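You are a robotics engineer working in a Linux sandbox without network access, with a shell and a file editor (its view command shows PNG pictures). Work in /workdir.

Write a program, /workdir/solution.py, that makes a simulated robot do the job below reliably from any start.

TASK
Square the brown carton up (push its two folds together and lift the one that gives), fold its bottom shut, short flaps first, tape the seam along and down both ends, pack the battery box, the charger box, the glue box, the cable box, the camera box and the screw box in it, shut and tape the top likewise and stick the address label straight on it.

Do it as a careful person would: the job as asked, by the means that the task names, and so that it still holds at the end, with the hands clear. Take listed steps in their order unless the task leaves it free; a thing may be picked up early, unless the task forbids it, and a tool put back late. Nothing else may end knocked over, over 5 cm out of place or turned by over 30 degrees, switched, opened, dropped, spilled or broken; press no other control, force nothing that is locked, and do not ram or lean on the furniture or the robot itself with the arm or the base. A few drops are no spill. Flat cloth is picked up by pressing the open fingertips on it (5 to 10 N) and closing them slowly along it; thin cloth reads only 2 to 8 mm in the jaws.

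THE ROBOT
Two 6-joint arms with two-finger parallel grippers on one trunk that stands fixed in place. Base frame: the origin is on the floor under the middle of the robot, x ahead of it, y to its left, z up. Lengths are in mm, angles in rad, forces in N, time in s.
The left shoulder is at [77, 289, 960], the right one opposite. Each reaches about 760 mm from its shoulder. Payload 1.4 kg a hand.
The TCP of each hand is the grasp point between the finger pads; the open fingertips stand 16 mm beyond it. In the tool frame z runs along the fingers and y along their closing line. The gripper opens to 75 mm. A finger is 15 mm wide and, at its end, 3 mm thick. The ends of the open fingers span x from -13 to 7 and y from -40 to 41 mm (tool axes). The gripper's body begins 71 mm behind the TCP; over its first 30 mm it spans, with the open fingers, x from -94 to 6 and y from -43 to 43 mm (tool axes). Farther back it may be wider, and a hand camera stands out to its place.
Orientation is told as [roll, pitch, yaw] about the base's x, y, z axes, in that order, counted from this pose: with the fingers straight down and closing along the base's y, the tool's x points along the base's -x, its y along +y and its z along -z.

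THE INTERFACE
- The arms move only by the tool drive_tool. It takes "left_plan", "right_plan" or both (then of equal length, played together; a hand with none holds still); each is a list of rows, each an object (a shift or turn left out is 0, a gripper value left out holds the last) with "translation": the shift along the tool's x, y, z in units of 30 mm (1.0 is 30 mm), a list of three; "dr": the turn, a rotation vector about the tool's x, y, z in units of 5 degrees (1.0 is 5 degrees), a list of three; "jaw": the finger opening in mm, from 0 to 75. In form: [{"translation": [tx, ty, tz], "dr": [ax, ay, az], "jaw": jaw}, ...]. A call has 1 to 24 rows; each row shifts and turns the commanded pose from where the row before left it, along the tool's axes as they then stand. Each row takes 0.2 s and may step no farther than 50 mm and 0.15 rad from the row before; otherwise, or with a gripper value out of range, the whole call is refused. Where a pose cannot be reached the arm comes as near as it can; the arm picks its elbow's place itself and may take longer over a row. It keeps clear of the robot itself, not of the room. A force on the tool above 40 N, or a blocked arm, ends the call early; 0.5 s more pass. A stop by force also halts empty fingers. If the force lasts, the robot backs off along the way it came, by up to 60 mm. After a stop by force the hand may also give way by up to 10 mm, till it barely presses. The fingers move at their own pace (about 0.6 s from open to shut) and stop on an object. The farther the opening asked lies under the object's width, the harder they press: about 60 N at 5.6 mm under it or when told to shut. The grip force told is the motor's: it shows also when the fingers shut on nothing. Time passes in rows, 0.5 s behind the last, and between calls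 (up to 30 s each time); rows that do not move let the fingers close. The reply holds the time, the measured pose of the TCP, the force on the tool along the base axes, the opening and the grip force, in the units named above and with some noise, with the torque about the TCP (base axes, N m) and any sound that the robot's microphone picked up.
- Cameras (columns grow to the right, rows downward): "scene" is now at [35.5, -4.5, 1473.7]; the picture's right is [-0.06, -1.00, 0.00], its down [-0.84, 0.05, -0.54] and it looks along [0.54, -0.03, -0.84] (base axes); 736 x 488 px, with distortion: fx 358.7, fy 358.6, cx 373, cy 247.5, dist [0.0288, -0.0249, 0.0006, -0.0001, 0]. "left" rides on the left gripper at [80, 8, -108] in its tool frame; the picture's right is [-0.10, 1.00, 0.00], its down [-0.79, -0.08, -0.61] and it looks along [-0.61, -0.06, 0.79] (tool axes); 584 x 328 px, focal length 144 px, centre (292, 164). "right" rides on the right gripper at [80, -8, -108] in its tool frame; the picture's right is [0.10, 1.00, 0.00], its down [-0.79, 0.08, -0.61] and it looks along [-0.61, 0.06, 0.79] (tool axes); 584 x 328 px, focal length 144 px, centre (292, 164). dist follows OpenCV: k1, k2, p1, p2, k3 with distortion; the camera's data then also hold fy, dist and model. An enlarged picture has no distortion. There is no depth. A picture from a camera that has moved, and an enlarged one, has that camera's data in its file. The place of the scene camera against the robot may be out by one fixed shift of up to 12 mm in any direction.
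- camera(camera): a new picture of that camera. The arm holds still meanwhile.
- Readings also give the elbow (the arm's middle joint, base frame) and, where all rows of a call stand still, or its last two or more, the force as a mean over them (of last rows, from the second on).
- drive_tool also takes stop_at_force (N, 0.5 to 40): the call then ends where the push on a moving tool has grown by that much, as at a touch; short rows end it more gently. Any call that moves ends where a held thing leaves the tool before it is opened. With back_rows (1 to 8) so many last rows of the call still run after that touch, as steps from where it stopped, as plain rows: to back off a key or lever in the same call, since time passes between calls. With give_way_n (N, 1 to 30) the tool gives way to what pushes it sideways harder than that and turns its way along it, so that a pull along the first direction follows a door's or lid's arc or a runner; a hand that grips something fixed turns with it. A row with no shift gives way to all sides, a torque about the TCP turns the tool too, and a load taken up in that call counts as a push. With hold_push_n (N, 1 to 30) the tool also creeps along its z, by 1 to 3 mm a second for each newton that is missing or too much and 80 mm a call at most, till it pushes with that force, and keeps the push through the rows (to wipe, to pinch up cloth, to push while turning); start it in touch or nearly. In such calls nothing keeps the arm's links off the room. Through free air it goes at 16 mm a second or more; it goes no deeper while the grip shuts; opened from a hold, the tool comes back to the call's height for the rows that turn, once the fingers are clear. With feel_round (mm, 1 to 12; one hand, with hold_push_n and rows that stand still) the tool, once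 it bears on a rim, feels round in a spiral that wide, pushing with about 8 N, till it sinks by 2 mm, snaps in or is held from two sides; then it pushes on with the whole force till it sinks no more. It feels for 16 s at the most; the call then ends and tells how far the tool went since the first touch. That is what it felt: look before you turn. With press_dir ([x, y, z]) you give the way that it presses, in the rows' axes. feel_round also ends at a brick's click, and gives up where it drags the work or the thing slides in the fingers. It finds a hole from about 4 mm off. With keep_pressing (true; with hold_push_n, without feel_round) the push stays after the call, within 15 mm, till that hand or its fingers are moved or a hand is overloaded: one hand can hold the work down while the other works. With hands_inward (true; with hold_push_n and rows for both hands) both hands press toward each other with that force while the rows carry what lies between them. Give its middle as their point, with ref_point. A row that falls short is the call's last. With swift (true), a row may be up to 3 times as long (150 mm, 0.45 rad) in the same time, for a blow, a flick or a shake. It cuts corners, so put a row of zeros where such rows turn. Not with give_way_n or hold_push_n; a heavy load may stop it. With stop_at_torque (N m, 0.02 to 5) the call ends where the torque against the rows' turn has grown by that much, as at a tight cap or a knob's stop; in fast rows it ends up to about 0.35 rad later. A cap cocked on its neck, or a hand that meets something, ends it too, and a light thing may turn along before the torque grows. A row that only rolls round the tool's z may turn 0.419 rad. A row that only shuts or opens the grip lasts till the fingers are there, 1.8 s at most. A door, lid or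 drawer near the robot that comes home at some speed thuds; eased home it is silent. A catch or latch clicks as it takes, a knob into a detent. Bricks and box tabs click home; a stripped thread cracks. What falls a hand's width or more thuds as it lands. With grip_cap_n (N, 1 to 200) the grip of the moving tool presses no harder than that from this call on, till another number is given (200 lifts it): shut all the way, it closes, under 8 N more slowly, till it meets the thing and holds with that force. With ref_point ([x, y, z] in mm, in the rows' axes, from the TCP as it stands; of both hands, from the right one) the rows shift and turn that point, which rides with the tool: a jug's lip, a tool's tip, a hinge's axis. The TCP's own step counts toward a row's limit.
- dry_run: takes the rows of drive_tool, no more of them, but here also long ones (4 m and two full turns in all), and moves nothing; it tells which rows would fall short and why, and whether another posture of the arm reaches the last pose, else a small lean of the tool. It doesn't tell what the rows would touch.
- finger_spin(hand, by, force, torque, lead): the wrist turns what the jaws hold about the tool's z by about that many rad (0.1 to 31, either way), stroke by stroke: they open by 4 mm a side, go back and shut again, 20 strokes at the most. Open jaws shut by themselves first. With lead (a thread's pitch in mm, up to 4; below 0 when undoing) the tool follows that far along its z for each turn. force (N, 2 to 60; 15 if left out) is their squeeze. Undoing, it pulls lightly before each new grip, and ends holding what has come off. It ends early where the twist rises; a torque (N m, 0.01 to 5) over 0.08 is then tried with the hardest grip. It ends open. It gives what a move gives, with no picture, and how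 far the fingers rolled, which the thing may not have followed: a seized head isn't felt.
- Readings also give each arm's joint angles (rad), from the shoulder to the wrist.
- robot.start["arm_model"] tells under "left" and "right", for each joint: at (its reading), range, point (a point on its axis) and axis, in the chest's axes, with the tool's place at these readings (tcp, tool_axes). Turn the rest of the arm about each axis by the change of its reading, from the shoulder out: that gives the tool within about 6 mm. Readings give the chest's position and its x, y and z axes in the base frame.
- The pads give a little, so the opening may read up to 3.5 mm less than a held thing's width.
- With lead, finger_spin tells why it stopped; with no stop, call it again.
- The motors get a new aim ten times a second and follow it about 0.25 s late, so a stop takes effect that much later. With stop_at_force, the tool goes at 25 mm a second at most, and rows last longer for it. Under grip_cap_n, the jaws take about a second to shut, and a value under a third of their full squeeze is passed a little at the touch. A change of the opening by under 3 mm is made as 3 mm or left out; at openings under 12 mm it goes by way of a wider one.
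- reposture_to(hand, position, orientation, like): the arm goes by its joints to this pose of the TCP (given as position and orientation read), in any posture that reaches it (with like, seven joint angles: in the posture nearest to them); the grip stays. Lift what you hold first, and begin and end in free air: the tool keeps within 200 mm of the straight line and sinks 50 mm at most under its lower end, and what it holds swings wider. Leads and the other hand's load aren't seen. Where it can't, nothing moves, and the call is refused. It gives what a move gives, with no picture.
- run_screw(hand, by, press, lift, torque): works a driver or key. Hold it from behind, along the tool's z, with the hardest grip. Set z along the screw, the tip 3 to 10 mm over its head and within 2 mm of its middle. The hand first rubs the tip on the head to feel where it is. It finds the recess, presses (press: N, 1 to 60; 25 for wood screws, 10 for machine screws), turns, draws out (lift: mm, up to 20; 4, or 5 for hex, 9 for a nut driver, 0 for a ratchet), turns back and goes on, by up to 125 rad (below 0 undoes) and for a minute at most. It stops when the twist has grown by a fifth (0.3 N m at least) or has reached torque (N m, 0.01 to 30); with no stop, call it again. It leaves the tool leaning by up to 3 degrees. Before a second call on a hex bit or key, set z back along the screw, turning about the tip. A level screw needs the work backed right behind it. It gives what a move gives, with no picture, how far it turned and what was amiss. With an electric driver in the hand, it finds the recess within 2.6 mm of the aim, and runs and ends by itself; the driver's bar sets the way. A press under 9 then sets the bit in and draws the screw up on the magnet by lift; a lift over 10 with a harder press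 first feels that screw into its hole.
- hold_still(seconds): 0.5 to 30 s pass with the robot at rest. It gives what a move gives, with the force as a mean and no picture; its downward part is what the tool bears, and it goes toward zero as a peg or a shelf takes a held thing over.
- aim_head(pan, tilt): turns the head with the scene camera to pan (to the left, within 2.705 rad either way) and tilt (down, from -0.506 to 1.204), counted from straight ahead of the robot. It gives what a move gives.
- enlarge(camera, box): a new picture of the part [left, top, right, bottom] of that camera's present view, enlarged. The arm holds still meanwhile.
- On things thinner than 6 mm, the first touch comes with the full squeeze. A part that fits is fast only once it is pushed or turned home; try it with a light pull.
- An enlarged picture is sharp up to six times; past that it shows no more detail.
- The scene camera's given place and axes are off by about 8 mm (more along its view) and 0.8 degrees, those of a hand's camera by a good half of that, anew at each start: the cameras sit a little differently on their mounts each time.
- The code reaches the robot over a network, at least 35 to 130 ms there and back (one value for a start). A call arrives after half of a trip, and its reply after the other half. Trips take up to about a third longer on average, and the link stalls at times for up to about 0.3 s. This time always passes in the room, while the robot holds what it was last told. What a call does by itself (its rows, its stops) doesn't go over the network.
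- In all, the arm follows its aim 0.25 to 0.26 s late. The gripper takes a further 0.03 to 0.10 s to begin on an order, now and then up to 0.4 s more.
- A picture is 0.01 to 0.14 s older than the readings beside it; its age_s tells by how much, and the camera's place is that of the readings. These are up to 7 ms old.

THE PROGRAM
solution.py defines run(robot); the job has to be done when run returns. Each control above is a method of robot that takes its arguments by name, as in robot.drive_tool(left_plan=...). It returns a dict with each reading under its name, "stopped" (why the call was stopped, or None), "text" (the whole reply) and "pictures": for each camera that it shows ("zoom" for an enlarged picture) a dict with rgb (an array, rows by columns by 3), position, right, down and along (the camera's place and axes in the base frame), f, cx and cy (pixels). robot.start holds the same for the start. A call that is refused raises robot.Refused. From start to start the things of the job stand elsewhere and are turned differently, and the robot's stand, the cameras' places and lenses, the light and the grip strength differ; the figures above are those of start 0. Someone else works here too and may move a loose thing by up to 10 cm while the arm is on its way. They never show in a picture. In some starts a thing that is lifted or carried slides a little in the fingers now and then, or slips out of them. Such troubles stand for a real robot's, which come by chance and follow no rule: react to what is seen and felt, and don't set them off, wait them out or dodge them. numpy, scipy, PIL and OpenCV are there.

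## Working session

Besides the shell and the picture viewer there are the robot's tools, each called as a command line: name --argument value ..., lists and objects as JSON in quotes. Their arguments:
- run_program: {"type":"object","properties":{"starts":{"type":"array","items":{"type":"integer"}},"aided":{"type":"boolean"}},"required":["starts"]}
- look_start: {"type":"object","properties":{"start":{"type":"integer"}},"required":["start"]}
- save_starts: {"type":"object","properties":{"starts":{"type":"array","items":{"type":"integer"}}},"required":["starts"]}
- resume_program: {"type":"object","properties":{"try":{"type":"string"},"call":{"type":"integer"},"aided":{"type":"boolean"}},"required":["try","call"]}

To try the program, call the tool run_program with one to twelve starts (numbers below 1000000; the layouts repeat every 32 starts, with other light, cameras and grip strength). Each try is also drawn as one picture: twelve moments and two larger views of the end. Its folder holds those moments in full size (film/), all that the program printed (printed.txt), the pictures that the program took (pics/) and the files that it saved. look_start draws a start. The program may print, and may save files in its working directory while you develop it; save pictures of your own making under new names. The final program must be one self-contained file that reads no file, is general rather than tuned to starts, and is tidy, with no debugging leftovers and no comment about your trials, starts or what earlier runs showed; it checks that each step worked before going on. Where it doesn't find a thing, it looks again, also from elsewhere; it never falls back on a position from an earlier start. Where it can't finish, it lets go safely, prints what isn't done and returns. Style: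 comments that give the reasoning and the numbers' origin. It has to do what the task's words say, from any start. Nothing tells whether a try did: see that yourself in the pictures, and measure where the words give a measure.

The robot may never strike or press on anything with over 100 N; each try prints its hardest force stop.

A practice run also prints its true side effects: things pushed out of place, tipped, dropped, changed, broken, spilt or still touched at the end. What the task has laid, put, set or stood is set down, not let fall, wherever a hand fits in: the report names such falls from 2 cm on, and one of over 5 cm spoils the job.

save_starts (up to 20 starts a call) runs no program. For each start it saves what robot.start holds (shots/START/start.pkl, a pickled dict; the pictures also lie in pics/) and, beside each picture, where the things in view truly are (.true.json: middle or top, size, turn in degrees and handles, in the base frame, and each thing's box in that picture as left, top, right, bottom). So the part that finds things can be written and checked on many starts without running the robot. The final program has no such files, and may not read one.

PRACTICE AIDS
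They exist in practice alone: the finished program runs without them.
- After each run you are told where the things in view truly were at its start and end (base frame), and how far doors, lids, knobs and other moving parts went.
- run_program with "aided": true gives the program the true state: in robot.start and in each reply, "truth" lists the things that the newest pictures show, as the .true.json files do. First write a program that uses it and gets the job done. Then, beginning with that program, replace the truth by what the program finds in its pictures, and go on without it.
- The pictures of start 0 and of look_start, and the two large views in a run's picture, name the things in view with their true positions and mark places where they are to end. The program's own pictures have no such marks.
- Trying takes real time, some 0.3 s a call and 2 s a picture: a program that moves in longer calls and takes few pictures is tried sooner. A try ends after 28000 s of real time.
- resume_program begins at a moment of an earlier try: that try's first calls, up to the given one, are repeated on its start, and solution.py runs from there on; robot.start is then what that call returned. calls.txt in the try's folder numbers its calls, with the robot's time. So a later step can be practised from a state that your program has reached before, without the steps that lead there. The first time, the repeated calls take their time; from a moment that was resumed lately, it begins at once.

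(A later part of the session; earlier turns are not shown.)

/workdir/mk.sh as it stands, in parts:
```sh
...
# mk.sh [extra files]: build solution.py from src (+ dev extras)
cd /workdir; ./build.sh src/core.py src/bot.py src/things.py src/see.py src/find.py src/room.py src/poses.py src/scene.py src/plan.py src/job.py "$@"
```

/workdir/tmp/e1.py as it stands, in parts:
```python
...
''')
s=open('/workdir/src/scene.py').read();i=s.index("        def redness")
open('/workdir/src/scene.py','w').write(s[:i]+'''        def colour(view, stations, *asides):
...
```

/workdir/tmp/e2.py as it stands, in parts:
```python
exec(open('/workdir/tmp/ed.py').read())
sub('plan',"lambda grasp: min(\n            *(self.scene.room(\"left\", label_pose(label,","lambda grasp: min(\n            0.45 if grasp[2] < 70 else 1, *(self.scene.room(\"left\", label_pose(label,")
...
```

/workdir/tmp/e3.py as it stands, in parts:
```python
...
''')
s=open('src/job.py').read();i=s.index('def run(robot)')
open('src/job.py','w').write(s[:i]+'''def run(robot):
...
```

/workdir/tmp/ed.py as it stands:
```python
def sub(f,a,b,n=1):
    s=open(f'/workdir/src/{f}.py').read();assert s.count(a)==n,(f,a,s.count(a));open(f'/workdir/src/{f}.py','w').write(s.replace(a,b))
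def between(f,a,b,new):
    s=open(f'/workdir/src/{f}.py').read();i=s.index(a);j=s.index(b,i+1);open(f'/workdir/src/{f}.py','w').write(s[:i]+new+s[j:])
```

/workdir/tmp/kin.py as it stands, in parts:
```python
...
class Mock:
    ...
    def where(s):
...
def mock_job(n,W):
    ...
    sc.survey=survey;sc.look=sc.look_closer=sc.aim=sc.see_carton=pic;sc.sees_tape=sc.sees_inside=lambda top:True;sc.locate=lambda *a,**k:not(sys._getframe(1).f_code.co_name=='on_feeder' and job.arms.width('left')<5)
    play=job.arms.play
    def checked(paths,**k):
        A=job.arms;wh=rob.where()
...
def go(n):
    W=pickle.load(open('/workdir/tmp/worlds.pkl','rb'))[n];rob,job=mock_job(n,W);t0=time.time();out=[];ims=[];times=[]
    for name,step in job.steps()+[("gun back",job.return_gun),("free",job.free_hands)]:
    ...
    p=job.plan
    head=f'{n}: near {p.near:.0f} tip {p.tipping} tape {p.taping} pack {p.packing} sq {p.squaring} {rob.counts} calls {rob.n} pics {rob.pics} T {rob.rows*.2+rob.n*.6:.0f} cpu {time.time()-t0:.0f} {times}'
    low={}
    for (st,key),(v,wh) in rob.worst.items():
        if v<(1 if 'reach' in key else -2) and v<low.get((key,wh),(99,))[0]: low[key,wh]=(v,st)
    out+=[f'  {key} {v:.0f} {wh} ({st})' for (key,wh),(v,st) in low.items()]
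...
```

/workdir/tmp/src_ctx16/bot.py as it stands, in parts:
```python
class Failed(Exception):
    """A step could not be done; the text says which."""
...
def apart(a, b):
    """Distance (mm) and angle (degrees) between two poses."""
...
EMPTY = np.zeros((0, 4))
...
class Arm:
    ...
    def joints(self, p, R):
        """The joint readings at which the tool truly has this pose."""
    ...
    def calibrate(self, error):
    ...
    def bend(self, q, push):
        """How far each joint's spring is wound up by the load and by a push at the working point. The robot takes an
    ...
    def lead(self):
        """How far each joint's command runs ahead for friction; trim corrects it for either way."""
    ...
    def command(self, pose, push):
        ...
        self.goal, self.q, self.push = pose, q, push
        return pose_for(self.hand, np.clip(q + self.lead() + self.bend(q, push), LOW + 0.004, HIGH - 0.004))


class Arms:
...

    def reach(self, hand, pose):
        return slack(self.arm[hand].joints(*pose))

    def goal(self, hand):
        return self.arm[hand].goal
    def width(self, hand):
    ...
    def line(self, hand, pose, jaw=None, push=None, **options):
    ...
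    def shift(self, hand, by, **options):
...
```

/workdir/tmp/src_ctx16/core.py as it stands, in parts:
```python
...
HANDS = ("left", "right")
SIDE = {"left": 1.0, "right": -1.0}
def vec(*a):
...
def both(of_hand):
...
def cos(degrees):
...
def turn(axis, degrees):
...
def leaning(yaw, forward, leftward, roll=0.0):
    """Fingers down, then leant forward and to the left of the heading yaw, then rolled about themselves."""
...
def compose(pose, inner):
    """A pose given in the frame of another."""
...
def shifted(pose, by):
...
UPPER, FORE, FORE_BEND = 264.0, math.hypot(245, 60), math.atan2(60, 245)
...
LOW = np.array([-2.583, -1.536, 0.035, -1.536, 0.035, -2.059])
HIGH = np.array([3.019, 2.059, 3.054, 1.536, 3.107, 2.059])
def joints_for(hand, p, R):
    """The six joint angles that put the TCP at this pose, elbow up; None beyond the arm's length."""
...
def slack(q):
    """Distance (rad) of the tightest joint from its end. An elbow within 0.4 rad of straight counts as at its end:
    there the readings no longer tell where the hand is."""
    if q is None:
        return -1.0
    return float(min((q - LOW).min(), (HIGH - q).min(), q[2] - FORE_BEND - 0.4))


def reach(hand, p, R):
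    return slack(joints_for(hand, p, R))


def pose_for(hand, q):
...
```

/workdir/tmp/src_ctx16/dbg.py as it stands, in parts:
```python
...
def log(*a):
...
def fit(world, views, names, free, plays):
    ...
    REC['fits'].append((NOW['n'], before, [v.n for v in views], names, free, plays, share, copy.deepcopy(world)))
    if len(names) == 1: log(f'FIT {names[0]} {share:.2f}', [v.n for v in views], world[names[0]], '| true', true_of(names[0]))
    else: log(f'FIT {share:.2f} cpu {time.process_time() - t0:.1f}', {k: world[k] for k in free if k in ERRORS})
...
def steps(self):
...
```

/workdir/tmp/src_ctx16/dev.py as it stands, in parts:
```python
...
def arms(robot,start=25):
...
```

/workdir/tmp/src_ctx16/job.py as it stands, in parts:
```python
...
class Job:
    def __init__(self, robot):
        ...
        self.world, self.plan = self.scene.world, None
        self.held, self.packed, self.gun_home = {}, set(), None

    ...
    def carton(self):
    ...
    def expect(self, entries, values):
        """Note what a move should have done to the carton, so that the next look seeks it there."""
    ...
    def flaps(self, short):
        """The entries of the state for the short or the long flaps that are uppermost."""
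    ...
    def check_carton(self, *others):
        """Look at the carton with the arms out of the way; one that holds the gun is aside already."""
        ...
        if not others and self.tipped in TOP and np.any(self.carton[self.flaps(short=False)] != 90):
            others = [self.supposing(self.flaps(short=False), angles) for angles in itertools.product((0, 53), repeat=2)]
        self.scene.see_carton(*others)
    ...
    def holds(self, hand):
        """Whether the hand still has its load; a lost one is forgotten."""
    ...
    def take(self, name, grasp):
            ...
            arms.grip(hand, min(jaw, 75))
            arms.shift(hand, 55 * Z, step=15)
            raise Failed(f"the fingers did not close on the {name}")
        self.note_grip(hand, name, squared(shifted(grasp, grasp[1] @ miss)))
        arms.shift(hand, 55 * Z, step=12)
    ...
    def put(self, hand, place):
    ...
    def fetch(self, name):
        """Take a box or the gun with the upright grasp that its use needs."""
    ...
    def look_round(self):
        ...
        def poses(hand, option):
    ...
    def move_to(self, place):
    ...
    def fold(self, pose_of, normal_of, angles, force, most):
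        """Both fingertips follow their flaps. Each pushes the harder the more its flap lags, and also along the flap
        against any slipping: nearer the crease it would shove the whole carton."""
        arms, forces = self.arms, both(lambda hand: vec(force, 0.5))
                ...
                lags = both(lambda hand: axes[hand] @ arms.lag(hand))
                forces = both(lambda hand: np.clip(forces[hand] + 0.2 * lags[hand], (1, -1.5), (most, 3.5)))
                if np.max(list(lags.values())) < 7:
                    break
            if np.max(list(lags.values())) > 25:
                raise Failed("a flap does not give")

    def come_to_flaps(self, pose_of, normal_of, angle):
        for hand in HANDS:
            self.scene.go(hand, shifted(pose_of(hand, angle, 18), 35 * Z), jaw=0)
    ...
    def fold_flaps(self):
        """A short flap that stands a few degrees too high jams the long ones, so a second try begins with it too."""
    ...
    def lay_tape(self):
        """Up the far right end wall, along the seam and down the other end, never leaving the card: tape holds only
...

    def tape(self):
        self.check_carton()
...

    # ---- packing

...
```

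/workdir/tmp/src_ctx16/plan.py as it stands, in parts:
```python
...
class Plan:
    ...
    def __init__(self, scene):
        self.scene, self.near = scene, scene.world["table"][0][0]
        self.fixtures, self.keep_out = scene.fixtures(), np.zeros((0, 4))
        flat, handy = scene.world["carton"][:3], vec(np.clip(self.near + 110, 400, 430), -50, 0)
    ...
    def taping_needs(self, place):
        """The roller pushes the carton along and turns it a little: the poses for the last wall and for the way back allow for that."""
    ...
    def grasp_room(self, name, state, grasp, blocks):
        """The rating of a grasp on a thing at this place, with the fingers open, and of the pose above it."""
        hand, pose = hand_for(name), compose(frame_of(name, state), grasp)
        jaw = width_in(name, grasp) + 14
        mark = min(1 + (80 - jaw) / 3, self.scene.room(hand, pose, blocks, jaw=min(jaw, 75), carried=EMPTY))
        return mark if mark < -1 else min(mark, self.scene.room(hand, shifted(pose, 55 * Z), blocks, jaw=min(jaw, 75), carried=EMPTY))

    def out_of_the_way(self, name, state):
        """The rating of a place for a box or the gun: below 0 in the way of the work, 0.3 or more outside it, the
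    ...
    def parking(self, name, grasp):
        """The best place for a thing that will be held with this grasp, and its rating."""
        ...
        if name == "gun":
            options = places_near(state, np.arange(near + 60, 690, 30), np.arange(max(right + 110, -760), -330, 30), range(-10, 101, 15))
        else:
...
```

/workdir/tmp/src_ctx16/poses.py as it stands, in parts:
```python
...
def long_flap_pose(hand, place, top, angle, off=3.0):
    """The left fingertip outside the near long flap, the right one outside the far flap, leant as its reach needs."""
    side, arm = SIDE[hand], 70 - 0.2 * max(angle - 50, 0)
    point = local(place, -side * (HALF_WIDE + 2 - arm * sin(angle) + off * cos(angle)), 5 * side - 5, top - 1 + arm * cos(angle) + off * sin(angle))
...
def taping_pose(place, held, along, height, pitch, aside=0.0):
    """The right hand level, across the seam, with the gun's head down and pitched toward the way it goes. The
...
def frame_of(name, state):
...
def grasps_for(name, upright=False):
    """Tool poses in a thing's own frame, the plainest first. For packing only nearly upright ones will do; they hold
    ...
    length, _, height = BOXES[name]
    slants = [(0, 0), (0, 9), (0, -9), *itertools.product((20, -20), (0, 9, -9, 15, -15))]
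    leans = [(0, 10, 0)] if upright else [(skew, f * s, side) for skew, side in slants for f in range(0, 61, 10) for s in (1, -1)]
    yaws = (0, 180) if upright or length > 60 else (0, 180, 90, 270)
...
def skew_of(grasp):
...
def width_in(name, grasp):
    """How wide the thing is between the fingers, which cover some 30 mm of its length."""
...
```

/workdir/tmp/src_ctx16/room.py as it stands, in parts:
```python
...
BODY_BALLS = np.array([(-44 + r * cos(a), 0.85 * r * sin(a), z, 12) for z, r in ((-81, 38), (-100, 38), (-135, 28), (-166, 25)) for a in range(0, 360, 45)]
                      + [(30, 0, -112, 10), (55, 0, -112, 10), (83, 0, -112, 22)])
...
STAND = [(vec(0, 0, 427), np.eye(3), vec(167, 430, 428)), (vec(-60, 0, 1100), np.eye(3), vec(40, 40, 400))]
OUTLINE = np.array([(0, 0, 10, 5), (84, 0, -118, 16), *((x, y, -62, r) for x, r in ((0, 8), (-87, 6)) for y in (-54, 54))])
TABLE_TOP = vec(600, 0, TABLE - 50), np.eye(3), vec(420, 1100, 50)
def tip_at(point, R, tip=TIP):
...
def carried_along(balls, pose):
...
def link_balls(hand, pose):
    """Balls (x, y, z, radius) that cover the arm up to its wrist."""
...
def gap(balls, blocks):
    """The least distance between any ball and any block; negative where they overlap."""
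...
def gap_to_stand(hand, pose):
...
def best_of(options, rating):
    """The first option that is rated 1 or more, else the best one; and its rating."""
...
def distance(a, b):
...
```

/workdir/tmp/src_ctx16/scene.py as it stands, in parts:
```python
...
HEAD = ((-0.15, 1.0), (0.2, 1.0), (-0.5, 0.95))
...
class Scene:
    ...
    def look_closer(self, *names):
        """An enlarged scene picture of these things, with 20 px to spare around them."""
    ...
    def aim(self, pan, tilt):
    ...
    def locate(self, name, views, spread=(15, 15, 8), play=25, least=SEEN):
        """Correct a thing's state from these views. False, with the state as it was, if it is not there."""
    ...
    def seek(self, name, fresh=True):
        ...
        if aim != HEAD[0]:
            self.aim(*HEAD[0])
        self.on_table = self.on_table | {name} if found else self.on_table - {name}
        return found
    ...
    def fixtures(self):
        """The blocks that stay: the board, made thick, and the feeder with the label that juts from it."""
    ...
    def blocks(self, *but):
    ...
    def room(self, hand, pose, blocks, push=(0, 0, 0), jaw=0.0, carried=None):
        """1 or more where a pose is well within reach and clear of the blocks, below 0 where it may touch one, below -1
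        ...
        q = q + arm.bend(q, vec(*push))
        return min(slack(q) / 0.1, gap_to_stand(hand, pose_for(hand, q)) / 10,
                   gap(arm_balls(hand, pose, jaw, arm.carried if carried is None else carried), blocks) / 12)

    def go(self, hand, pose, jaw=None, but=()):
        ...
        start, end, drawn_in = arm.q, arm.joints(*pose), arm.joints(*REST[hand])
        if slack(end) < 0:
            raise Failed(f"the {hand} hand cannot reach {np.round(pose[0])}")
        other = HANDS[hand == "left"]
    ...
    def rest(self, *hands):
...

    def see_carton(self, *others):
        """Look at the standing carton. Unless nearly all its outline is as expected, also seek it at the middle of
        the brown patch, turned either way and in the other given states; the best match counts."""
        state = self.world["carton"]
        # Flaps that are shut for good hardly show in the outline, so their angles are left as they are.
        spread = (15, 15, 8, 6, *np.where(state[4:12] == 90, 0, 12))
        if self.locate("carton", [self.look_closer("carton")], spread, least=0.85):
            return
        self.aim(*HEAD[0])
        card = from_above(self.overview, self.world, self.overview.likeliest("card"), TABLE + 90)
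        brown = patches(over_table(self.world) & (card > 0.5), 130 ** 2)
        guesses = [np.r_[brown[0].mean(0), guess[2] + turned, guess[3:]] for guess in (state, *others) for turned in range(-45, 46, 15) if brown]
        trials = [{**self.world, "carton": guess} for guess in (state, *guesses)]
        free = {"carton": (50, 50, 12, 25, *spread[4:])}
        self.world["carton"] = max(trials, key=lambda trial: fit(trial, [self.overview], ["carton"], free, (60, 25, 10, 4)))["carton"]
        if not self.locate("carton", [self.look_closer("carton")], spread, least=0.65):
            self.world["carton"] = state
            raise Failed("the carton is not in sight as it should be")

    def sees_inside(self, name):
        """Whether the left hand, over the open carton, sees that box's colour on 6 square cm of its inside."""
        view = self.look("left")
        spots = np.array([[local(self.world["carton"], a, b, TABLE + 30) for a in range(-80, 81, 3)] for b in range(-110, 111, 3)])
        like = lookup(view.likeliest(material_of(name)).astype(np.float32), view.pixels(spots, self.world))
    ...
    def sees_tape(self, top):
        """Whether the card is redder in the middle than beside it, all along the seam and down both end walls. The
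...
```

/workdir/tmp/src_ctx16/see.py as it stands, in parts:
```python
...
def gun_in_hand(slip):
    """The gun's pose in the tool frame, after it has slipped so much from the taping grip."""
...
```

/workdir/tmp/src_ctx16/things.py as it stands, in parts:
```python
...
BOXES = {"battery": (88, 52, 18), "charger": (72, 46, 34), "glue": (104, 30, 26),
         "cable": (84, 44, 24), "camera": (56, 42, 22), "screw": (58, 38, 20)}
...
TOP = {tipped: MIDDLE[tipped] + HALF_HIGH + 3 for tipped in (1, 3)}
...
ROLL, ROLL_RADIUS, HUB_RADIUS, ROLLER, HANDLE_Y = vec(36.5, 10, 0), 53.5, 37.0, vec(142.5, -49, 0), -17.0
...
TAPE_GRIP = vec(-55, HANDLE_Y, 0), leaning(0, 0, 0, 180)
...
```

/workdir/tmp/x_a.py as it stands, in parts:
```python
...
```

```bash
cd /workdir && cat > tmp/e20.py <<'E'
exec(open('/workdir/tmp/ed.py').read())
sub('src/core.py','''    """Distance (rad) of the tightest joint from its end. An elbow within 0.4 rad of straight counts as at its end:
    there the readings no longer tell where the hand is."""''','''    """Distance (rad) of the tightest joint from its end. An elbow 0.4 rad from straight counts as at its end, as
    beyond that the readings tell less well where the hand is; of the reach that it has left, 10 mm count as 0.1 rad."""''')
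sub('src/core.py','''    return float(min((q - LOW).min(), (HIGH - q).min(), q[2] - FORE_BEND - 0.4))


def reach(hand, p, R):
    return slack(joints_for(hand, p, R))
''','''    stretch = (UPPER + FORE) * (math.cos(0.2) - math.cos((q[2] - FORE_BEND) / 2))
    return float(min((q - LOW).min(), (HIGH - q).min(), stretch / 100))
''')
sub('src/bot.py','''    def reach(self, hand, pose):
        return slack(self.arm[hand].joints(*pose))

''','')
sub('src/scene.py','''        return min(slack(q) / 0.1, gap_to_stand(hand, pose_for(hand, q)) / 10,
''','''        return min(slack(q) / 0.1, gap_to_stand(hand, pose_for(hand, q)) / 10, gap(carried_along(BODY_BALLS, pose), [TABLE_TOP]) / 12 - 1,
''')
sub('src/scene.py','''        if slack(end) < 0:
            raise''','''        # In free air the hand need not be exact, so it may go a little beyond what the plans allow.
        if slack(end) < -0.08:
            raise''')
between('src/scene.py','''    def see_carton(self, *others):''','''        self.aim(*HEAD[0])
        card =''','''    def see_carton(self, *others):
        """Look at the standing carton, which may also be in one of the other given states. Unless nearly all of an
        outline fits, seek it at the middle of the brown patch too, turned either way; the best match counts."""
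        state = self.world["carton"]
        # Flaps that are shut for good hardly show in the outline, so their angles are left as they are.
        spread = (15, 15, 8, 6, *np.where(state[4:12] == 90, 0, 12))

        def match(guesses, view, free, plays, enough):
            best = -1.0
            for guess in guesses:
                trial = {**self.world, "carton": guess}
                share = fit(trial, [view], ["carton"], {"carton": free}, plays)
                if share > best + 0.02:
                    best, found = share, trial["carton"]
                if best > enough:
                    break
            return found, best

        found, share = match((state, *others), self.look_closer("carton"), spread, (25, 10, 4), 0.96)
        if share > 0.85:
            self.world["carton"] = found
            return
''')
between('src/scene.py','''        trials = [{**self.world''','''        if not self.locate("carton", [self.look_closer("carton")], spread, least=0.65)''','''        self.world["carton"] = match((state, *guesses), self.overview, (50, 50, 12, 25, *spread[4:]), (60, 25, 10, 4), 0.96)[0]
''')
sub('src/job.py','itertools.product((0, 53), repeat=2)','itertools.product((53, 25, 0), repeat=2)')
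# folding
sub('src/job.py','''        against any slipping: nearer the crease it would shove the whole carton."""''','''        against any slipping of more than 4 mm: nearer the crease it would shove the whole carton."""''')
sub('src/job.py','''                forces = both(lambda hand: np.clip(forces[hand] + 0.2 * lags[hand], (1, -1.5), (most, 3.5)))
''','''                forces = both(lambda hand: np.clip(forces[hand] + 0.2 * (lags[hand] - np.clip(lags[hand], (0, 0), (0, 4))), (1, -1.5), (most, 3.5)))
''')
sub('src/job.py','''                raise Failed("a flap does not give")
''','''                raise Failed("a flap does not give")
            if min(along for _, along in lags.values()) < -22:
                raise Failed("a fingertip has slipped off its flap")
''')
sub('src/poses.py','side, arm = SIDE[hand], 70 - 0.2 * max(angle - 50, 0)','side, arm = SIDE[hand], 67 - 0.12 * max(angle - 50, 0)')
# taping
between('src/job.py','''    def tape(self):''','''    # ---- packing''','''    def lay_gun_down(self):
        """Where it was taken, unless the hand can hardly get there any more with the hold that it now has."""
        if self.holds("right"):
            place, grasp = self.world["gun"], self.held["right"][1]
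            if self.plan.grasp_room("gun", place, grasp, self.scene.blocks("gun")) < 0:
                place = self.plan.parking("gun", grasp)[0]
            self.put("right", place)

    def tape(self):
        self.check_carton()
        if self.carton[self.flaps(short=False)].min() < 35:
            self.lay_gun_down()
            self.fold_flaps()
        if not self.tape_laid:
            if distance(self.carton, self.plan.taping) > 14:
                self.lay_gun_down()
                self.move_to(self.plan.taping)
            if not self.holds("right"):
                self.world["slip"] = np.zeros(6)
                self.fetch("gun")
                self.check_carton()
            self.lay_tape()
            self.tape_laid = True
        self.scene.rest("left")
        self.lay_gun_down()
        self.check_carton()
        taped, self.tape_laid = self.scene.sees_tape(TOP[self.tipped]), False
        if not taped:
            raise Failed("the tape does not run along the seam and down both ends")
        self.expect(self.flaps(short=False), 90)

''')
sub('src/job.py','self.held, self.packed, self.gun_home = {}, set(), None','self.held, self.packed, self.gun_home, self.tape_laid = {}, set(), None, False')
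# missed grasps
sub('src/job.py','''            arms.shift(hand, 55 * Z, step=15)
            raise Failed(f"the fingers did not close''','''            arms.shift(hand, 55 * Z, step=15)
            self.plan.missed.append(pose)
            raise Failed(f"the fingers did not close''')
sub('src/plan.py','self.fixtures, self.keep_out = scene.fixtures(), np.zeros((0, 4))','self.fixtures, self.keep_out, self.missed = scene.fixtures(), np.zeros((0, 4)), []')
sub('src/plan.py','''        """The rating of a grasp on a thing at this place, with the fingers open, and of the pose above it."""''','''        """The rating of a grasp on a thing at this place, with the fingers open, and of the pose above it. Grasps like
        one that has missed are rated lower."""''')
sub('src/plan.py','''        mark = min(1 + (80 - jaw) / 3, self.scene''','''        misses = sum(np.all(np.array(apart(pose, missed)) < 15) for missed in self.missed)
        mark = min(1 - 0.5 * misses, 1 + (80 - jaw) / 3, self.scene''')
E
python3 tmp/e20.py && grep -n 'reach(' src/*.py tmp/kin.py tmp/a4.py | cut -c1-160; sed -n '/def see_carton/,/def sees_inside/p' src/scene.py | tail -12; cat tmp/a4.py
```

```text
        self.aim(*HEAD[0])
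        card = from_above(self.overview, self.world, self.overview.likeliest("card"), TABLE + 90)
        brown = patches(over_table(self.world) & (card > 0.5), 130 ** 2)
        guesses = [np.r_[brown[0].mean(0), guess[2] + turned, guess[3:]] for guess in (state, *others) for turned in range(-45, 46, 15) if brown]
        trials = [{**self.world, "carton": guess} for guess in (state, *guesses)]
        free = {"carton": (50, 50, 12, 25, *spread[4:])}
        self.world["carton"] = max(trials, key=lambda trial: fit(trial, [self.overview], ["carton"], free, (60, 25, 10, 4)))["carton"]
        if not self.locate("carton", [self.look_closer("carton")], spread, least=0.65):
            self.world["carton"] = state
            raise Failed("the carton is not in sight as it should be")

    def sees_inside(self, name):
import sys
sys.argv=sys.argv[:1]
exec(open('/workdir/tmp/kin.py').read().split("if __name__")[0])
WW=pickle.load(open('/workdir/tmp/worlds.pkl','rb'))
def one(n):
    W=WW[n];rob,job=mock_job(n,W);sc=job.scene
    job.look_round();plan=job.plan;s=f'{n} '
    for nm in ('squaring','tipping','taping','packing'):
        place=getattr(plan,nm);cov,mark,poses=getattr(plan,nm+'_needs')(place)
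        ms=[(mark,'sup'),(gap(cov,plan.fixtures)/12,'cov')]+[(sc.room(h,p,plan.fixtures,push,carried=c),f'{h[0]}{i}') for i,(h,p,push,c) in enumerate(poses)]
        m=min(ms);s+=f'|{nm[:3]} {",".join(str(round(x)) for x in place)} {m[0]:.1f} {m[1]} ' if m[0]<1 else ''
    g,m=plan.label_grasp(plan.taping);s+=f'|lab {g} {m:.1f} {plan.labelling_needs(plan.taping)[1]:.1f}'
    return s
import multiprocessing as mp
for s in mp.Pool(2).imap(one,range(32)): print(s)Traceback (most recent call last):
  File "/workdir/tmp/e20.py", line 2, in <module>
    sub('src/core.py','''    """Distance (rad) of the tightest joint from its end. An elbow within 0.4 rad of straight counts as at its end:
    ~~~^^^^^^^^^^^^^^^^^^^^^^^^^^^^^^^^^^^^^^^^^^^^^^^^^^^^^^^^^^^^^^^^^^^^^^^^^^^^^^^^^^^^^^^^^^^^^^^^^^^^^^^^^^^^^^^^^^^^^^^^^^^^^^^^^^^^^
        there the readings no longer tell where the hand is."""''','''    """Distance (rad) of the tightest joint from its end. An elbow 0.4 rad from straight counts as at its end, as
        ^^^^^^^^^^^^^^^^^^^^^^^^^^^^^^^^^^^^^^^^^^^^^^^^^^^^^^^^^^^^^^^^^^^^^^^^^^^^^^^^^^^^^^^^^^^^^^^^^^^^^^^^^^^^^^^^^^^^^^^^^^^^^^^^^^^^^^^^^^^^^^^^^^^^^^^^^^^^^^^^^^^^^^^^^^^^^^^
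        beyond that the readings tell less well where the hand is; of the reach that it has left, 10 mm count as 0.1 rad."""''')
        ^^^^^^^^^^^^^^^^^^^^^^^^^^^^^^^^^^^^^^^^^^^^^^^^^^^^^^^^^^^^^^^^^^^^^^^^^^^^^^^^^^^^^^^^^^^^^^^^^^^^^^^^^^^^^^^^^^^^^^^^
  File "<string>", line 2, in sub
FileNotFoundError: [Errno 2] No such file or directory: '/workdir/src/src/core.py.py'
```

```bash
cd /workdir && sed -i "s#'src/\([a-z]*\)\.py'#'\1'#g" tmp/e20.py && python3 tmp/e20.py && grep -n 'reach(' src/*.py | cut -c1-160; sed -i 's/^exec(open(.\/workdir\/tmp\/v2.py.).read())$/&\ndef reach(h,p,R): return slack(joints_for(h,p,R))/' tmp/kin.py; time OMP_NUM_THREADS=1 python3 -W ignore tmp/a4.py | cut -c1-150
```

```text
0 |squ 500,-180,-16 0.8 r10 |lab (-90, -18, 60) 0.5 0.5
1 |squ 500,-140,0 0.5 r13 |lab (-90, 0, 78) 1.0 1.0
2 |squ 500,-80,8 0.5 r13 |lab (90, 0, 78) 1.0 1.0
3 |squ 455,-200,-16 0.8 r10 |lab (90, -18, 78) 1.0 1.0
4 |squ 455,-220,-16 0.1 l0 |lab (-90, -18, 60) 0.5 0.5
5 |squ 440,-220,-16 -0.2 cov |lab (-90, -35, 60) 0.5 0.5
6 |squ 470,-60,0 0.8 r10 |lab (90, 18, 78) 1.0 1.0
7 |squ 500,-80,0 0.5 r13 |lab (90, 0, 78) 1.0 1.0
8 |squ 496,-172,-9 0.8 r10 |lab (90, -18, 78) 1.0 1.0
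9 |squ 470,-120,0 0.8 r10 |lab (90, 0, 70) 1.0 1.0
10 |squ 440,-220,-16 -0.2 cov |lab (-90, -35, 60) 0.5 0.5
11 |squ 470,-120,8 0.8 r10 |lab (-90, -18, 78) 1.0 1.0
12 |squ 470,-160,-8 0.8 r10 |lab (-90, -35, 78) 1.0 1.0
13 |squ 440,-220,-16 -0.2 cov |lab (-90, -35, 60) 0.5 0.5
14 |squ 455,-200,-16 0.3 cov |tip 340,-5,0 0.6 cov |tap 400,-135,41 0.3 cov |lab (90, -35, 70) 0.9 0.9
15 |squ 500,-180,0 0.5 r13 |lab (-90, -35, 78) 1.0 1.0
16 |squ 500,-80,8 0.5 r13 |lab (90, 0, 78) 1.0 1.0
17 |squ 521,-122,-15 0.8 r10 |lab (90, 0, 78) 1.0 1.0
18 |squ 455,-220,-16 0.1 l0 |tap 420,-95,44 0.9 r21 |lab (-90, -35, 60) 0.5 0.5
19 |squ 475,-27,14 0.8 r10 |lab (90, 0, 78) 1.0 1.0
20 |squ 440,-280,-16 -0.3 l0 |tap 420,-95,44 0.9 r21 |lab (-90, -35, 60) -1.2 -1.2
21 |squ 455,-200,-16 0.9 cov |tap 410,-95,44 0.9 r21 |lab (-90, -18, 60) 0.5 0.5
22 |squ 470,-60,0 0.8 r10 |lab (90, 18, 78) 1.0 1.0
23 |squ 470,-200,0 0.8 r10 |lab (90, -35, 70) 1.0 1.0
24 |squ 455,-200,-16 0.6 cov |lab (90, -18, 78) 1.0 1.0
25 |squ 485,-120,0 0.8 r10 |lab (90, 0, 78) 1.0 1.0
26 |tap 410,-115,41 0.9 r21 |lab (90, -18, 70) 1.0 1.0
27 |squ 470,-120,0 0.8 r10 |lab (90, 0, 70) 1.0 1.0
28 |squ 470,-120,0 0.8 r10 |lab (90, 0, 78) 1.0 1.0
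29 |squ 455,-180,-16 0.9 r13 |lab (90, -35, 70) 0.7 0.7
30 |squ 470,-120,0 0.8 r10 |lab (90, 0, 70) 1.0 1.0
31 |squ 470,-160,0 0.8 r10 |lab (90, -35, 70) 1.0 1.0
real	1m38.025s
user	3m13.087s
sys	0m0.262s
```

```bash
cd /workdir && cat > tmp/e21.py <<'E'
exec(open('/workdir/tmp/ed.py').read())
sub('scene',''' gap(carried_along(BODY_BALLS, pose), [TABLE_TOP]) / 12 - 1,''','')
between('plan','''        misses = sum(''','''        return mark if mark < -1''','''        misses = sum(np.all(np.array(apart(pose, missed)) < 15) for missed in self.missed)
        # The hand's body and camera also stay above the flat carton, which is 12 mm thick.
        mark = min(1 - 0.5 * misses, 1 + (80 - jaw) / 3, gap(carried_along(BODY_BALLS, pose), [TABLE_TOP]) / 12 - 1,
                   self.scene.room(hand, pose, blocks, jaw=min(jaw, 75), carried=EMPTY))
''')
E
python3 tmp/e21.py; time OMP_NUM_THREADS=1 python3 -W ignore tmp/a4.py | grep 'squ\|tap\|tip' | cut -c1-150
```

```text
14 |tip 340,-5,0 0.6 cov |tap 400,-135,41 0.3 cov |lab (90, -35, 70) 0.9 0.9
18 |tap 420,-95,44 0.9 r21 |lab (-90, -35, 60) 0.5 0.5
20 |squ 455,-280,-16 0.2 cov |tap 420,-95,44 0.9 r21 |lab (-90, -35, 60) -1.2 -1.2
21 |tap 410,-95,44 0.9 r21 |lab (-90, -18, 60) 0.5 0.5
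26 |tap 410,-115,41 0.9 r21 |lab (90, -18, 70) 1.0 1.0
real	0m32.366s
user	1m2.718s
sys	0m0.243s
```

```bash
cd /workdir && python3 - <<'E'
s=open('tmp/kin.py').read()
s=s.replace("""    play=job.arms.play
""","""    if n>=32:
        rng=np.random.default_rng(n);N=lambda *sd:rng.normal(size=len(sd))*sd
        sv=sc.survey
        def survey2():
            sv();sh=np.r_[N(6,6),0]
            for k in ('carton','gun','label',*BOXES): job.world[k]=job.world[k]+np.r_[sh[:2],np.zeros(len(job.world[k])-2)]
            job.world['board']=job.world['board']+sh;job.world['table']=job.world['table']+sh[:2];sc.feeder=job.world['label'][:3]
            for h in HANDS: job.world[h]=N(.4,.3,.3,1.5,1.5,2,3,3,2)+np.r_[0,0,0,-1.5,0,0,sh];job.arms.arm[h].calibrate(job.world[h])
        sc.survey=survey2;last={}
        def jitter(name,sd):
            st=job.world[name]
            if name not in last or np.any(last[name][:3]!=st[:3]): st=st+np.r_[N(*sd),np.zeros(len(st)-len(sd))]
            job.world[name]=last[name]=st
        loc=sc.locate
        def locate(name,*a,**k):
            if name=='slip': job.world['slip']=N(3,1,4,.5,1.5,1)
            elif name=='carton': jitter(name,(4,4,1.5))
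            elif name!='label': jitter(name,(3,3,1))
            return loc() if name!='label' else not(sys._getframe(1).f_code.co_name=='on_feeder' and job.arms.width('left')<5)
        sc.locate=locate;sc.see_carton=lambda *a:jitter('carton',(4,4,1.5))
        lt=job.lay_tape
        def lay_tape():
            lt();job.expect(slice(3),job.carton[:3]+(3,3,2)+N(3,3,1.5))
        job.lay_tape=lay_tape
    play=job.arms.play
""")
s=s.replace("W=pickle.load(open('/workdir/tmp/worlds.pkl','rb'))[n];","W=pickle.load(open('/workdir/tmp/worlds.pkl','rb'))[n%32];")
s=s.replace("if v<(1 if 'reach' in key else -2)","if v<((-3 if n>=32 else 1) if 'reach' in key else -6 if n>=32 else -2)")
s=s.replace("    head=f'{n}: near","    head=f'{n}({n%32}): {rob.counts}' if n>=32 else f'{n}: near")
open('tmp/kin.py','w').write(s)
E
time OMP_NUM_THREADS=1 python3 -W ignore tmp/kin.py $(seq 32 63) > tmp/k1.txt 2>&1; grep -v '^[0-9]*(' tmp/k1.txt | wc -l;  grep -B1 '^ ' tmp/k1.txt | grep -v '^--' | cut -c1-170 | head -70
```

```text
7
32(0): {'put': 9, 'slide_flat': 1, 'carry': 7}
  left fixtures -6 make_room>park>take (make room)
34(2): {'put': 8, 'slide_flat': 1, 'carry': 6}
  left reach -6 tape>lay_tape>lay_tape (tape the bottom)
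45(13): {'put': 8, 'slide_flat': 1, 'carry': 7}
  right stand -9 tape>lay_tape>lay_tape (tape the top)
55(23): {'put': 8, 'slide_flat': 2, 'carry': 6}
  right gun -25 square_up>square_once (square the carton up)
56(24): {'put': 9, 'slide_flat': 1, 'carry': 6}
  left reach -7 tape>lay_tape>lay_tape (tape the bottom)
60(28): {'put': 1}
  FAILED make room: the charger lies out of reach in go>make_room>park
63(31): {'put': 9, 'slide_flat': 1, 'carry': 7}
  left reach -3 tape>lay_tape>lay_tape (tape the bottom)
real	5m35.821s
user	10m47.525s
sys	0m1.186s
```

```bash
cd /workdir && cat > tmp/b4.py <<'E'
import sys
sys.argv=sys.argv[:1]
exec(open('/workdir/tmp/kin.py').read().split("if __name__")[0])
np.set_printoptions(precision=2,suppress=True,linewidth=200)
WW=pickle.load(open('/workdir/tmp/worlds.pkl','rb'))
rob,job=mock_job(60,WW[28]);job.look_round();name='charger';print(job.world[name],job.world['left'],job.scene.feeder)
grasps=grasps_for(name);blocks=job.scene.blocks(name,'carton')
marks=[job.plan.grasp_room(name,job.world[name],g,blocks) for g in grasps]
old=[job.scene.room('left',compose(frame_of(name,job.world[name]),g),blocks,jaw=min(75,width_in(name,g)+14)) for g in grasps]
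for k in list(np.argsort(np.negative(old))[:9])+list(np.argsort(np.negative(marks))[:3]):
    g=grasps[k];P=compose(frame_of(name,job.world[name]),g)
    print(round(marks[k],2),'skew',round(skew_of(g)),'w',round(width_in(name,g)),'z',P[1][:,2],'tab',round(gap(carried_along(BODY_BALLS,P),[TABLE_TOP])),parts(job,'left',P,blocks,jaw=70) if 0 else round(old[k],2),round(job.scene.room('left',shifted(P,55*Z),blocks,jaw=70),2))
E
python3 -W ignore tmp/b4.py; grep -n 'take charger' -A12 runs/098_start28/log.txt | cut -c1-120 | head -14; grep -n 'take charger' -A12 runs/0[5-9]*_start28/log.txt | grep -c .
```

```text
[ 627.69   -2.17 -127.  ] [ 0.32 -0.38 -0.38  0.11  1.77  3.49 -6.84  0.67  1.07] [608.69 147.83   0.  ]
-2.3 skew -33 w 74 z [ 0.84  0.24 -0.48] tab -16 2.66 2.87
-1.15 skew -32 w 72 z [ 0.76  0.19 -0.62] tab 11 1.38 1.08
-2.19 skew -28 w 68 z [ 0.8   0.33 -0.49] tab -14 0.59 0.51
-1.37 skew -30 w 70 z [ 0.66  0.12 -0.74] tab 36 -1.37 -1.9
-1.86 skew -26 w 66 z [ 0.62  0.21 -0.76] tab 30 -1.86 -1.91
-1.86 skew -28 w 68 z [ 0.55  0.05 -0.84] tab 49 -1.86 -1.86
-1.97 skew -27 w 67 z [ 0.72  0.28 -0.63] tab 12 -1.97 -11.0
-2.29 skew -27 w 67 z [ 0.72  0.28 -0.63] tab 8 -2.29 -2.29
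-2.39 skew -30 w 70 z [ 0.66  0.12 -0.74] tab 28 -2.39 -2.39
-1.15 skew -32 w 72 z [ 0.76  0.19 -0.62] tab 11 1.38 1.08
-1.37 skew -30 w 70 z [ 0.66  0.12 -0.74] tab 36 -1.37 -1.9
-1.86 skew -26 w 66 z [ 0.62  0.21 -0.76] tab 30 -1.86 -1.91
71:[ 60  112]   > take charger
72-[ 61  118]    m24 l:[629  36 881] lag[ 14 -35 -67] P[0 0 0] w75 
73-[ 62  119]    m3 l:[639   0 809] lag[4 0 5] P[0 0 0] w75 
74-[ 63  119]    FIT charger 0.86 [63] [638.3  -3.1  53.3] | true [634.0, 0.0, 757.0] -127.0 tilt 0 @63
75-[ 64  120]    m2 l:[637  -2 786] lag[ 1 -2  1] P[0 0 0] w75 
76-[ 65  121]    m1 l:[635  -1 777] lag[ 3 -2 10] P[0 0 0] w75 
77-[ 66  122]    m1 l:[637  -5 784] lag[1 2 3] P[0 0 0] w75 
78-[ 67  123]    m1 l:[639  -2 787] lag[-1 -1  0] P[0 0 0] w75 
79-[ 68  124]    m4 l:[638  -1 771] lag[  0  -2 -12] P[0 0 0] w75 
80-[ 69  125]    m1 l:[639  -5 771] lag[ -1   2 -12] P[0 0 0] w75 
81-[ 70  127]    m1 l:[640  -8 771] lag[ -2   5 -12] P[0 0 0] w45 
82-[ 71  128]    m1 l:[640  -8 771] lag[ -2   5 -12] P[0 0 0] w45 
83-[ 72  130]    m6 l:[636  -4 804] lag[ 2  0 10] P[0 0 0] w45 
13
```

```bash
cd /workdir && cat > tmp/e22.py <<'E'
exec(open('/workdir/tmp/ed.py').read())
sub('plan','''        # The hand's body and camera also stay above the flat carton, which is 12 mm thick.
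''','''        # If they can, the hand's body and camera stay 12 mm over the table: so thick is the flat carton.
''')
sub('plan','gap(carried_along(BODY_BALLS, pose), [TABLE_TOP]) / 12 - 1','gap(carried_along(BODY_BALLS, pose), [TABLE_TOP]) / 8 - 0.5')
sub('poses','for f in range(0, 61, 10)','for f in (0, 10, 20, 30, 40, 48, 55)')
E
python3 tmp/e22.py; cat > tmp/b5.py <<'E'
import sys
sys.argv=sys.argv[:1]
exec(open('/workdir/tmp/kin.py').read().split("if __name__")[0])
WW=pickle.load(open('/workdir/tmp/worlds.pkl','rb'))
def one(n):
    rob,job=mock_job(n,WW[n]);job.look_round();s=''
    for name in BOXES:
        blocks=job.scene.fixtures()
        m=best_of(grasps_for(name),lambda g:job.plan.grasp_room(name,job.world[name],g,blocks))[1]
        if m<1: s+=f' {name} {np.round(job.world[name])} {m:.1f}'
    return f'{n}{s}' if s else ''
import multiprocessing as mp
for s in mp.Pool(2).imap(one,range(32)):
    if s: print(s)
E
OMP_NUM_THREADS=1 python3 -W ignore tmp/b5.py
```

```text
19 camera [667.  96.  61.] 0.4
20 camera [543. -86. -55.] 0.9
28 charger [ 634.    0. -127.] -1.0
30 cable [560. -31.  93.] 0.8
31 charger [ 671.  226. -136.] 0.6
```

```bash
cd /workdir && cat > tmp/b6.py <<'E'
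import sys
sys.argv=sys.argv[:1]
exec(open('/workdir/tmp/kin.py').read().split("if __name__")[0])
np.set_printoptions(precision=2,suppress=True,linewidth=200)
WW=pickle.load(open('/workdir/tmp/worlds.pkl','rb'))
rob,job=mock_job(28,WW[28]);job.look_round();name='charger'
blocks=job.scene.fixtures();out=[]
for skew in (0,10,15,20,25,-10,-15,-20,-25,-30):
  for f in (40,44,48,52,55,58):
    for side in (0,9,-9,15,-15,22,-22):
      for yaw in (0,180):
       for s in (1,-1):
        for off in (0,-15,15):
          g=tip_at(turn(Z,yaw)@vec(off,0,19),leaning(yaw+skew,f*s,side));P=compose(frame_of(name,job.world[name]),g)
          if slack(joints_for('left',*P))<0: continue
          out.append((round(job.plan.grasp_room(name,job.world[name],g,blocks),2),skew,f*s,side,yaw,off,round(skew_of(g)),round(width_in(name,g)),round(gap(carried_along(BODY_BALLS,P),[TABLE_TOP])),round(slack(joints_for('left',*P)),2)))
for o in sorted(out)[::-1][:12]: print(*o)
print([ (n,np.round(W[k][:2])) for n,W in WW.items() for k in BOXES if math.hypot(W[k][0]-60,W[k][1]-300)>600])
E
OMP_NUM_THREADS=1 python3 -W ignore tmp/b6.py
```

```text
0.97 -10 44 -22 180 0 -26 65 23 0.14
0.95 -10 44 -22 180 15 -26 65 23 0.13
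0.94 -10 44 -22 180 -15 -26 65 23 0.13
0.8 -10 48 -22 180 15 -27 67 13 0.18
0.8 -10 48 -22 180 0 -27 67 13 0.18
0.8 -10 48 -22 180 -15 -27 67 13 0.17
0.67 -10 -40 22 0 15 -25 64 25 0.07
0.45 -10 40 -22 180 -15 -25 64 33 0.09
0.44 -10 40 -22 180 0 -25 64 33 0.09
0.39 -10 -40 22 0 0 -25 64 25 0.04
0.38 -10 40 -22 180 15 -25 64 33 0.08
0.34 -10 -44 22 0 15 -26 65 17 0.03
[(7, array([673., 345.])), (10, array([513., -99.])), (15, array([611., -43.])), (19, array([667.,  96.])), (20, array([543., -86.])), (27, array([587., -37.])), (28, array([634.,   0.])), (31, array([671., 226.]))]
```

```bash
cd /workdir && cat > tmp/e23.py <<'E'
exec(open('/workdir/tmp/ed.py').read())
sub('poses','*itertools.product((20, -20), (0, 9, -9, 15, -15))]','*itertools.product((20, -20), (0, 9, -9, 15, -15)), *itertools.product((10, -10), (22, -22))]')
sub('poses','(0, 10, 20, 30, 40, 48, 55)','(0, 10, 20, 30, 40, 46, 53)')
E
python3 tmp/e23.py; OMP_NUM_THREADS=1 python3 -W ignore tmp/b5.py; cat > tmp/b7.py <<'E'
import sys
sys.argv=sys.argv[:1]
exec(open('/workdir/tmp/kin.py').read().split("if __name__")[0])
np.set_printoptions(precision=1,suppress=True,linewidth=200)
WW=pickle.load(open('/workdir/tmp/worlds.pkl','rb'))
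def trace(n,key,lim):
    rob,job=mock_job(n,WW[n%32]);note=rob.note;seen=set()
    def note2(k,v):
        if k==key and v<lim:
            ln=[(f.name,f.lineno,f.line[:90]) for f in traceback.extract_stack() if f.name in vars(Job)][-1]
            if ln not in seen: print(n,k,round(v),ln,'carton',job.carton[:4],'gun',job.world['gun'],'slip',job.world['slip'],'plan',job.plan.squaring,job.plan.taping)
            seen.add(ln)
    rob.note=note2
    for name,step in job.steps():
        step()
        if seen and len(seen)>0: break
trace(55,'right gun',-6);trace(45,'right stand',-1)
E
OMP_NUM_THREADS=1 python3 -W ignore tmp/b7.py | cut -c1-330
```

```text
19 camera [667.  96.  61.] 1.0
20 camera [543. -86. -55.] 0.9
28 charger [ 634.    0. -127.] 1.0
30 cable [560. -31.  93.] 0.8
55 right gun -12 ('square_once', 258, 'arms.line("right", shifted(beside, 10 * Z), step=10)') carton [ 473.6 -285.9   -6.3    2. ] gun [ 346.5 -757.2    5.2] slip [0. 0. 0. 0. 0. 0.] plan [ 470. -280.   -8.] [ 430. -105.   44.]
55 right gun -15 ('square_once', 260, 'arms.line("right", shifted(beside, -3 * Z), push=-3 * Z, step=4)') carton [ 473.6 -285.9   -6.3    2. ] gun [ 346.5 -757.2    5.2] slip [0. 0. 0. 0. 0. 0.] plan [ 470. -280.   -8.] [ 430. -105.   44.]
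55 right gun -24 ('square_once', 263, 'arms.line("right", tip_at(local(place, -35, -286, table), beside[1]), push=K @ vec(0, 4, -') carton [ 473.6 -285.9   -6.3    2. ] gun [ 346.5 -757.2    5.2] slip [0. 0. 0. 0. 0. 0.] plan [ 470. -280.   -8.] [ 430. -105.   44.]
45 right stand -9 ('lay_tape', 515, 'along, height = roll(along, top - 55, -58, (-5.5, -down))') carton [ 397.8 -135.5   42.5   88. ] gun [ 385.1 -730.     5.6] slip [-3.3 -0.7 -3.9 -0.2  3.9  1.8] plan [ 455. -280.   -8.] [ 400. -135.   41.]
```

```bash
cd /workdir && cat > tmp/b8.py <<'E'
import sys
sys.argv=sys.argv[:1]
exec(open('/workdir/tmp/kin.py').read().split("if __name__")[0])
np.set_printoptions(precision=1,suppress=True,linewidth=200)
WW=pickle.load(open('/workdir/tmp/worlds.pkl','rb'))
rob,job=mock_job(45,WW[13]);job.look_round();print(job.world['right'],job.world['table'].ravel(),job.world['board'],job.scene.feeder)
arm=job.arms.arm['right']
for slip in (np.zeros(6),vec(-3.3,-0.7,-3.9,-0.2,3.9,1.8)):
  held=gun_in_hand(slip);arm.point=held[0]+held[1]@ROLLER;arm.load=GUN_WEIGHT,held[0]+held[1]@GUN_BALANCE
  for place in (vec(400,-135,41),vec(430,-105,44)):
    for along,push in ((160,(0,0)),(140,(-5.5,-4)),(140,(0,0)),(205,(0,0))):
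      s=''
      for pitch in (-58,-50,-40,-25):
        P=taping_pose(place,held,along,TOP[3]-55,pitch);q=arm.joints(*P);C=pose_for('right',q+arm.bend(q,turn(Z,place[2])@vec(0,*push)))
        B=np.vstack([carried_along(OUTLINE,C),link_balls('right',C)]);k=np.argmin([gap(b[None],STAND) for b in B])
        s+=f' | {gap_to_stand("right",C):.0f} b{k} sl{slack(q):.2f}'
      print(place,along,push,s)
p=job.plan
for place in (vec(400,-135,41),vec(430,-105,44),vec(420,-115,41),vec(410,-125,41)):
    cov,mark,poses=p.taping_needs(place)
    print(place,round(mark,2),round(gap(cov,p.fixtures)/12,2),sorted((round(float(job.scene.room(h,pose,p.fixtures,push,carried=c)),2),i,h) for i,(h,pose,push,c) in enumerate(poses))[:3])
rob,job=mock_job(55,WW[23]);job.look_round();print(job.world['gun'],job.plan.out_of_the_way('gun',job.world['gun']),job.world['table'].ravel(),job.plan.squaring,job.plan.parking('gun',TAPE_GRIP))
E
OMP_NUM_THREADS=1 python3 -W ignore tmp/b8.py | cut -c1-230
```

```text
[-0.2 -0.2 -0.1 -3.  -2.2  0.1 -0.4 -4.5  1.5] [  237.3 -1010.7   857.3   319.3] [ 722.3 -360.7    0. ] [612.3  -3.7   0. ]
[ 400. -135.   41.] 160 (0, 0)  | 16 b1 sl0.13 | 26 b1 sl0.19 | 36 b1 sl0.28 | 52 b1 sl0.31
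[ 400. -135.   41.] 140 (-5.5, -4)  | -3 b3 sl0.09 | 18 b3 sl0.16 | 33 b1 sl0.27 | 49 b1 sl0.27
[ 400. -135.   41.] 140 (0, 0)  | 16 b1 sl0.09 | 26 b1 sl0.16 | 40 b1 sl0.27 | 52 b9 sl0.27
[ 400. -135.   41.] 205 (0, 0)  | -3 b15 sl0.22 | 8 b15 sl0.27 | 30 b15 sl0.34 | 45 b1 sl0.42
[ 430. -105.   44.] 160 (0, 0)  | 19 b1 sl0.16 | 32 b1 sl0.22 | 48 b1 sl0.31 | 52 b9 sl0.40
[ 430. -105.   44.] 140 (-5.5, -4)  | 7 b3 sl0.12 | 28 b3 sl0.19 | 50 b1 sl0.29 | 52 b9 sl0.37
[ 430. -105.   44.] 140 (0, 0)  | 21 b3 sl0.12 | 40 b1 sl0.19 | 52 b9 sl0.29 | 52 b9 sl0.37
[ 430. -105.   44.] 205 (0, 0)  | 17 b1 sl0.24 | 27 b1 sl0.29 | 37 b1 sl0.36 | 52 b1 sl0.44
[ 400. -135.   41.] 160 (0, 0)  | 11 b1 sl-0.01 | 21 b1 sl0.04 | 33 b1 sl0.11 | 51 b1 sl0.22
[ 400. -135.   41.] 140 (-5.5, -4)  | -7 b3 sl-0.05 | 14 b3 sl0.01 | 34 b1 sl0.09 | 51 b1 sl0.21
[ 400. -135.   41.] 140 (0, 0)  | 13 b3 sl-0.05 | 26 b1 sl0.01 | 40 b1 sl0.09 | 52 b9 sl0.21
[ 400. -135.   41.] 205 (0, 0)  | 2 b15 sl0.09 | 15 b15 sl0.12 | 28 b1 sl0.16 | 37 b1 sl0.23
[ 430. -105.   44.] 160 (0, 0)  | 16 b3 sl0.04 | 36 b1 sl0.08 | 51 b1 sl0.15 | 52 b9 sl0.24
[ 430. -105.   44.] 140 (-5.5, -4)  | 15 b3 sl-0.00 | 30 b3 sl0.06 | 52 b9 sl0.13 | 52 b9 sl0.24
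[ 430. -105.   44.] 140 (0, 0)  | 18 b3 sl-0.00 | 44 b3 sl0.06 | 52 b9 sl0.13 | 52 b9 sl0.24
[ 430. -105.   44.] 205 (0, 0)  | 13 b1 sl0.12 | 22 b1 sl0.16 | 33 b1 sl0.20 | 49 b1 sl0.26
[ 400. -135.   41.] 2.49 5.19 [(0.97, 21, 'right'), (1.06, 41, 'right'), (1.36, 40, 'right')]
[ 430. -105.   44.] 1.75 2.19 [(1.04, 17, 'right'), (1.13, 9, 'left'), (1.16, 21, 'right')]
[ 420. -115.   41.] 1.07 3.52 [(0.3, 9, 'left'), (1.44, 21, 'right'), (1.64, 8, 'left')]
[ 410. -125.   41.] 1.77 4.35 [(0.96, 9, 'left'), (1.2, 21, 'right'), (1.39, 41, 'right')]
[ 468.1 -700.     5. ] -2.476757030311206 [ 263.1 -964.9  883.1  365.1] [ 470. -280.   -8.] (array([ 353.1, -760. ,    5. ]), np.float64(0.7208384922302327))
```

```bash
cd /workdir && sed -n 1,106p src/things.py | grep -n -i 'gun\|ROLL\|HANDLE\|slip' | cut -c1-220
```

```text
20:# The tape gun, seen from above with the handle toward -x, from the middle of its bounding box.
21:ROLL, ROLL_RADIUS, HUB_RADIUS, ROLLER, HANDLE_Y = vec(36.5, 10, 0), 53.5, 37.0, vec(142.5, -49, 0), -17.0
22:GUN_HEIGHT, GUN_WEIGHT, GUN_BALANCE = TABLE + 29, 4.4, vec(20, 0, 0)
23:# Where the fingers hold it, in its own frame. Only with the camera toward the gun's head does the arm reach the whole seam.
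24:CARRY_POINT = vec(-70, HANDLE_Y, 0)
25:TAPE_GRIP = vec(-55, HANDLE_Y, 0), leaning(0, 0, 0, 180)
65:def gun_shape(pose):
67:    roll, hub = np.vstack([ROLL + ROLL_RADIUS * ring + z * Z for z in (-24.5, 24.5)]), ROLL + HUB_RADIUS * ring + 24.5 * Z
68:    handle = block((-150, HANDLE_Y - 9.6, -16), (-22, HANDLE_Y + 9.6, 13.5))
69:    return list(zip(("tape", "red", "red"), placed([roll, hub, handle], pose)))
104:    if name == "gun":
105:        return gun_shape(on_table(state, GUN_HEIGHT))
```

```bash
cd /workdir && cat > tmp/e24.py <<'E'
exec(open('/workdir/tmp/ed.py').read())
sub('bot','''        return pose_for(self.hand, np.clip(q + self.lead() + self.bend(q, push), LOW + 0.004, HIGH - 0.004))
''','''        # The robot refuses a command that comes too near its stand; the push is then made weaker.
        for share in (1, 0.8, 0.6, 0.4):
            command = pose_for(self.hand, np.clip(q + self.lead() + self.bend(q, share * push), LOW + 0.004, HIGH - 0.004))
            if not np.any(push) or gap_to_stand(self.hand, command) > 2:
                break
        return command
''')
sub('plan','max(right + 110, -760)','max(right + 110, -820)')
E
python3 tmp/e24.py; python3 - <<'E'
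s=open('/workdir/src/dbg.py').read()
s=s.replace("""    if len(names) == 1: log(f'FIT""","""    if names == ['carton'] and share < 0.8 and len(plays) > 3: pass
    elif len(names) == 1: log(f'FIT""")
open('/workdir/src/dbg.py','w').write(s)
E
OMP_NUM_THREADS=1 python3 -W ignore tmp/kin.py 60 45 2>&1 | cut -c1-200; ./mk.sh src/dbg.py tmp/x_a.py; cp -r src tmp/src_k2; (OMP_NUM_THREADS=1 nohup python3 -W ignore tmp/kin.py $(seq 64 159) > tmp/k2.txt 2>&1 &)
```

```text
60(28): {'put': 6, 'slide_flat': 1, 'carry': 6}
45(13): {'put': 8, 'slide_flat': 1, 'carry': 7}
```

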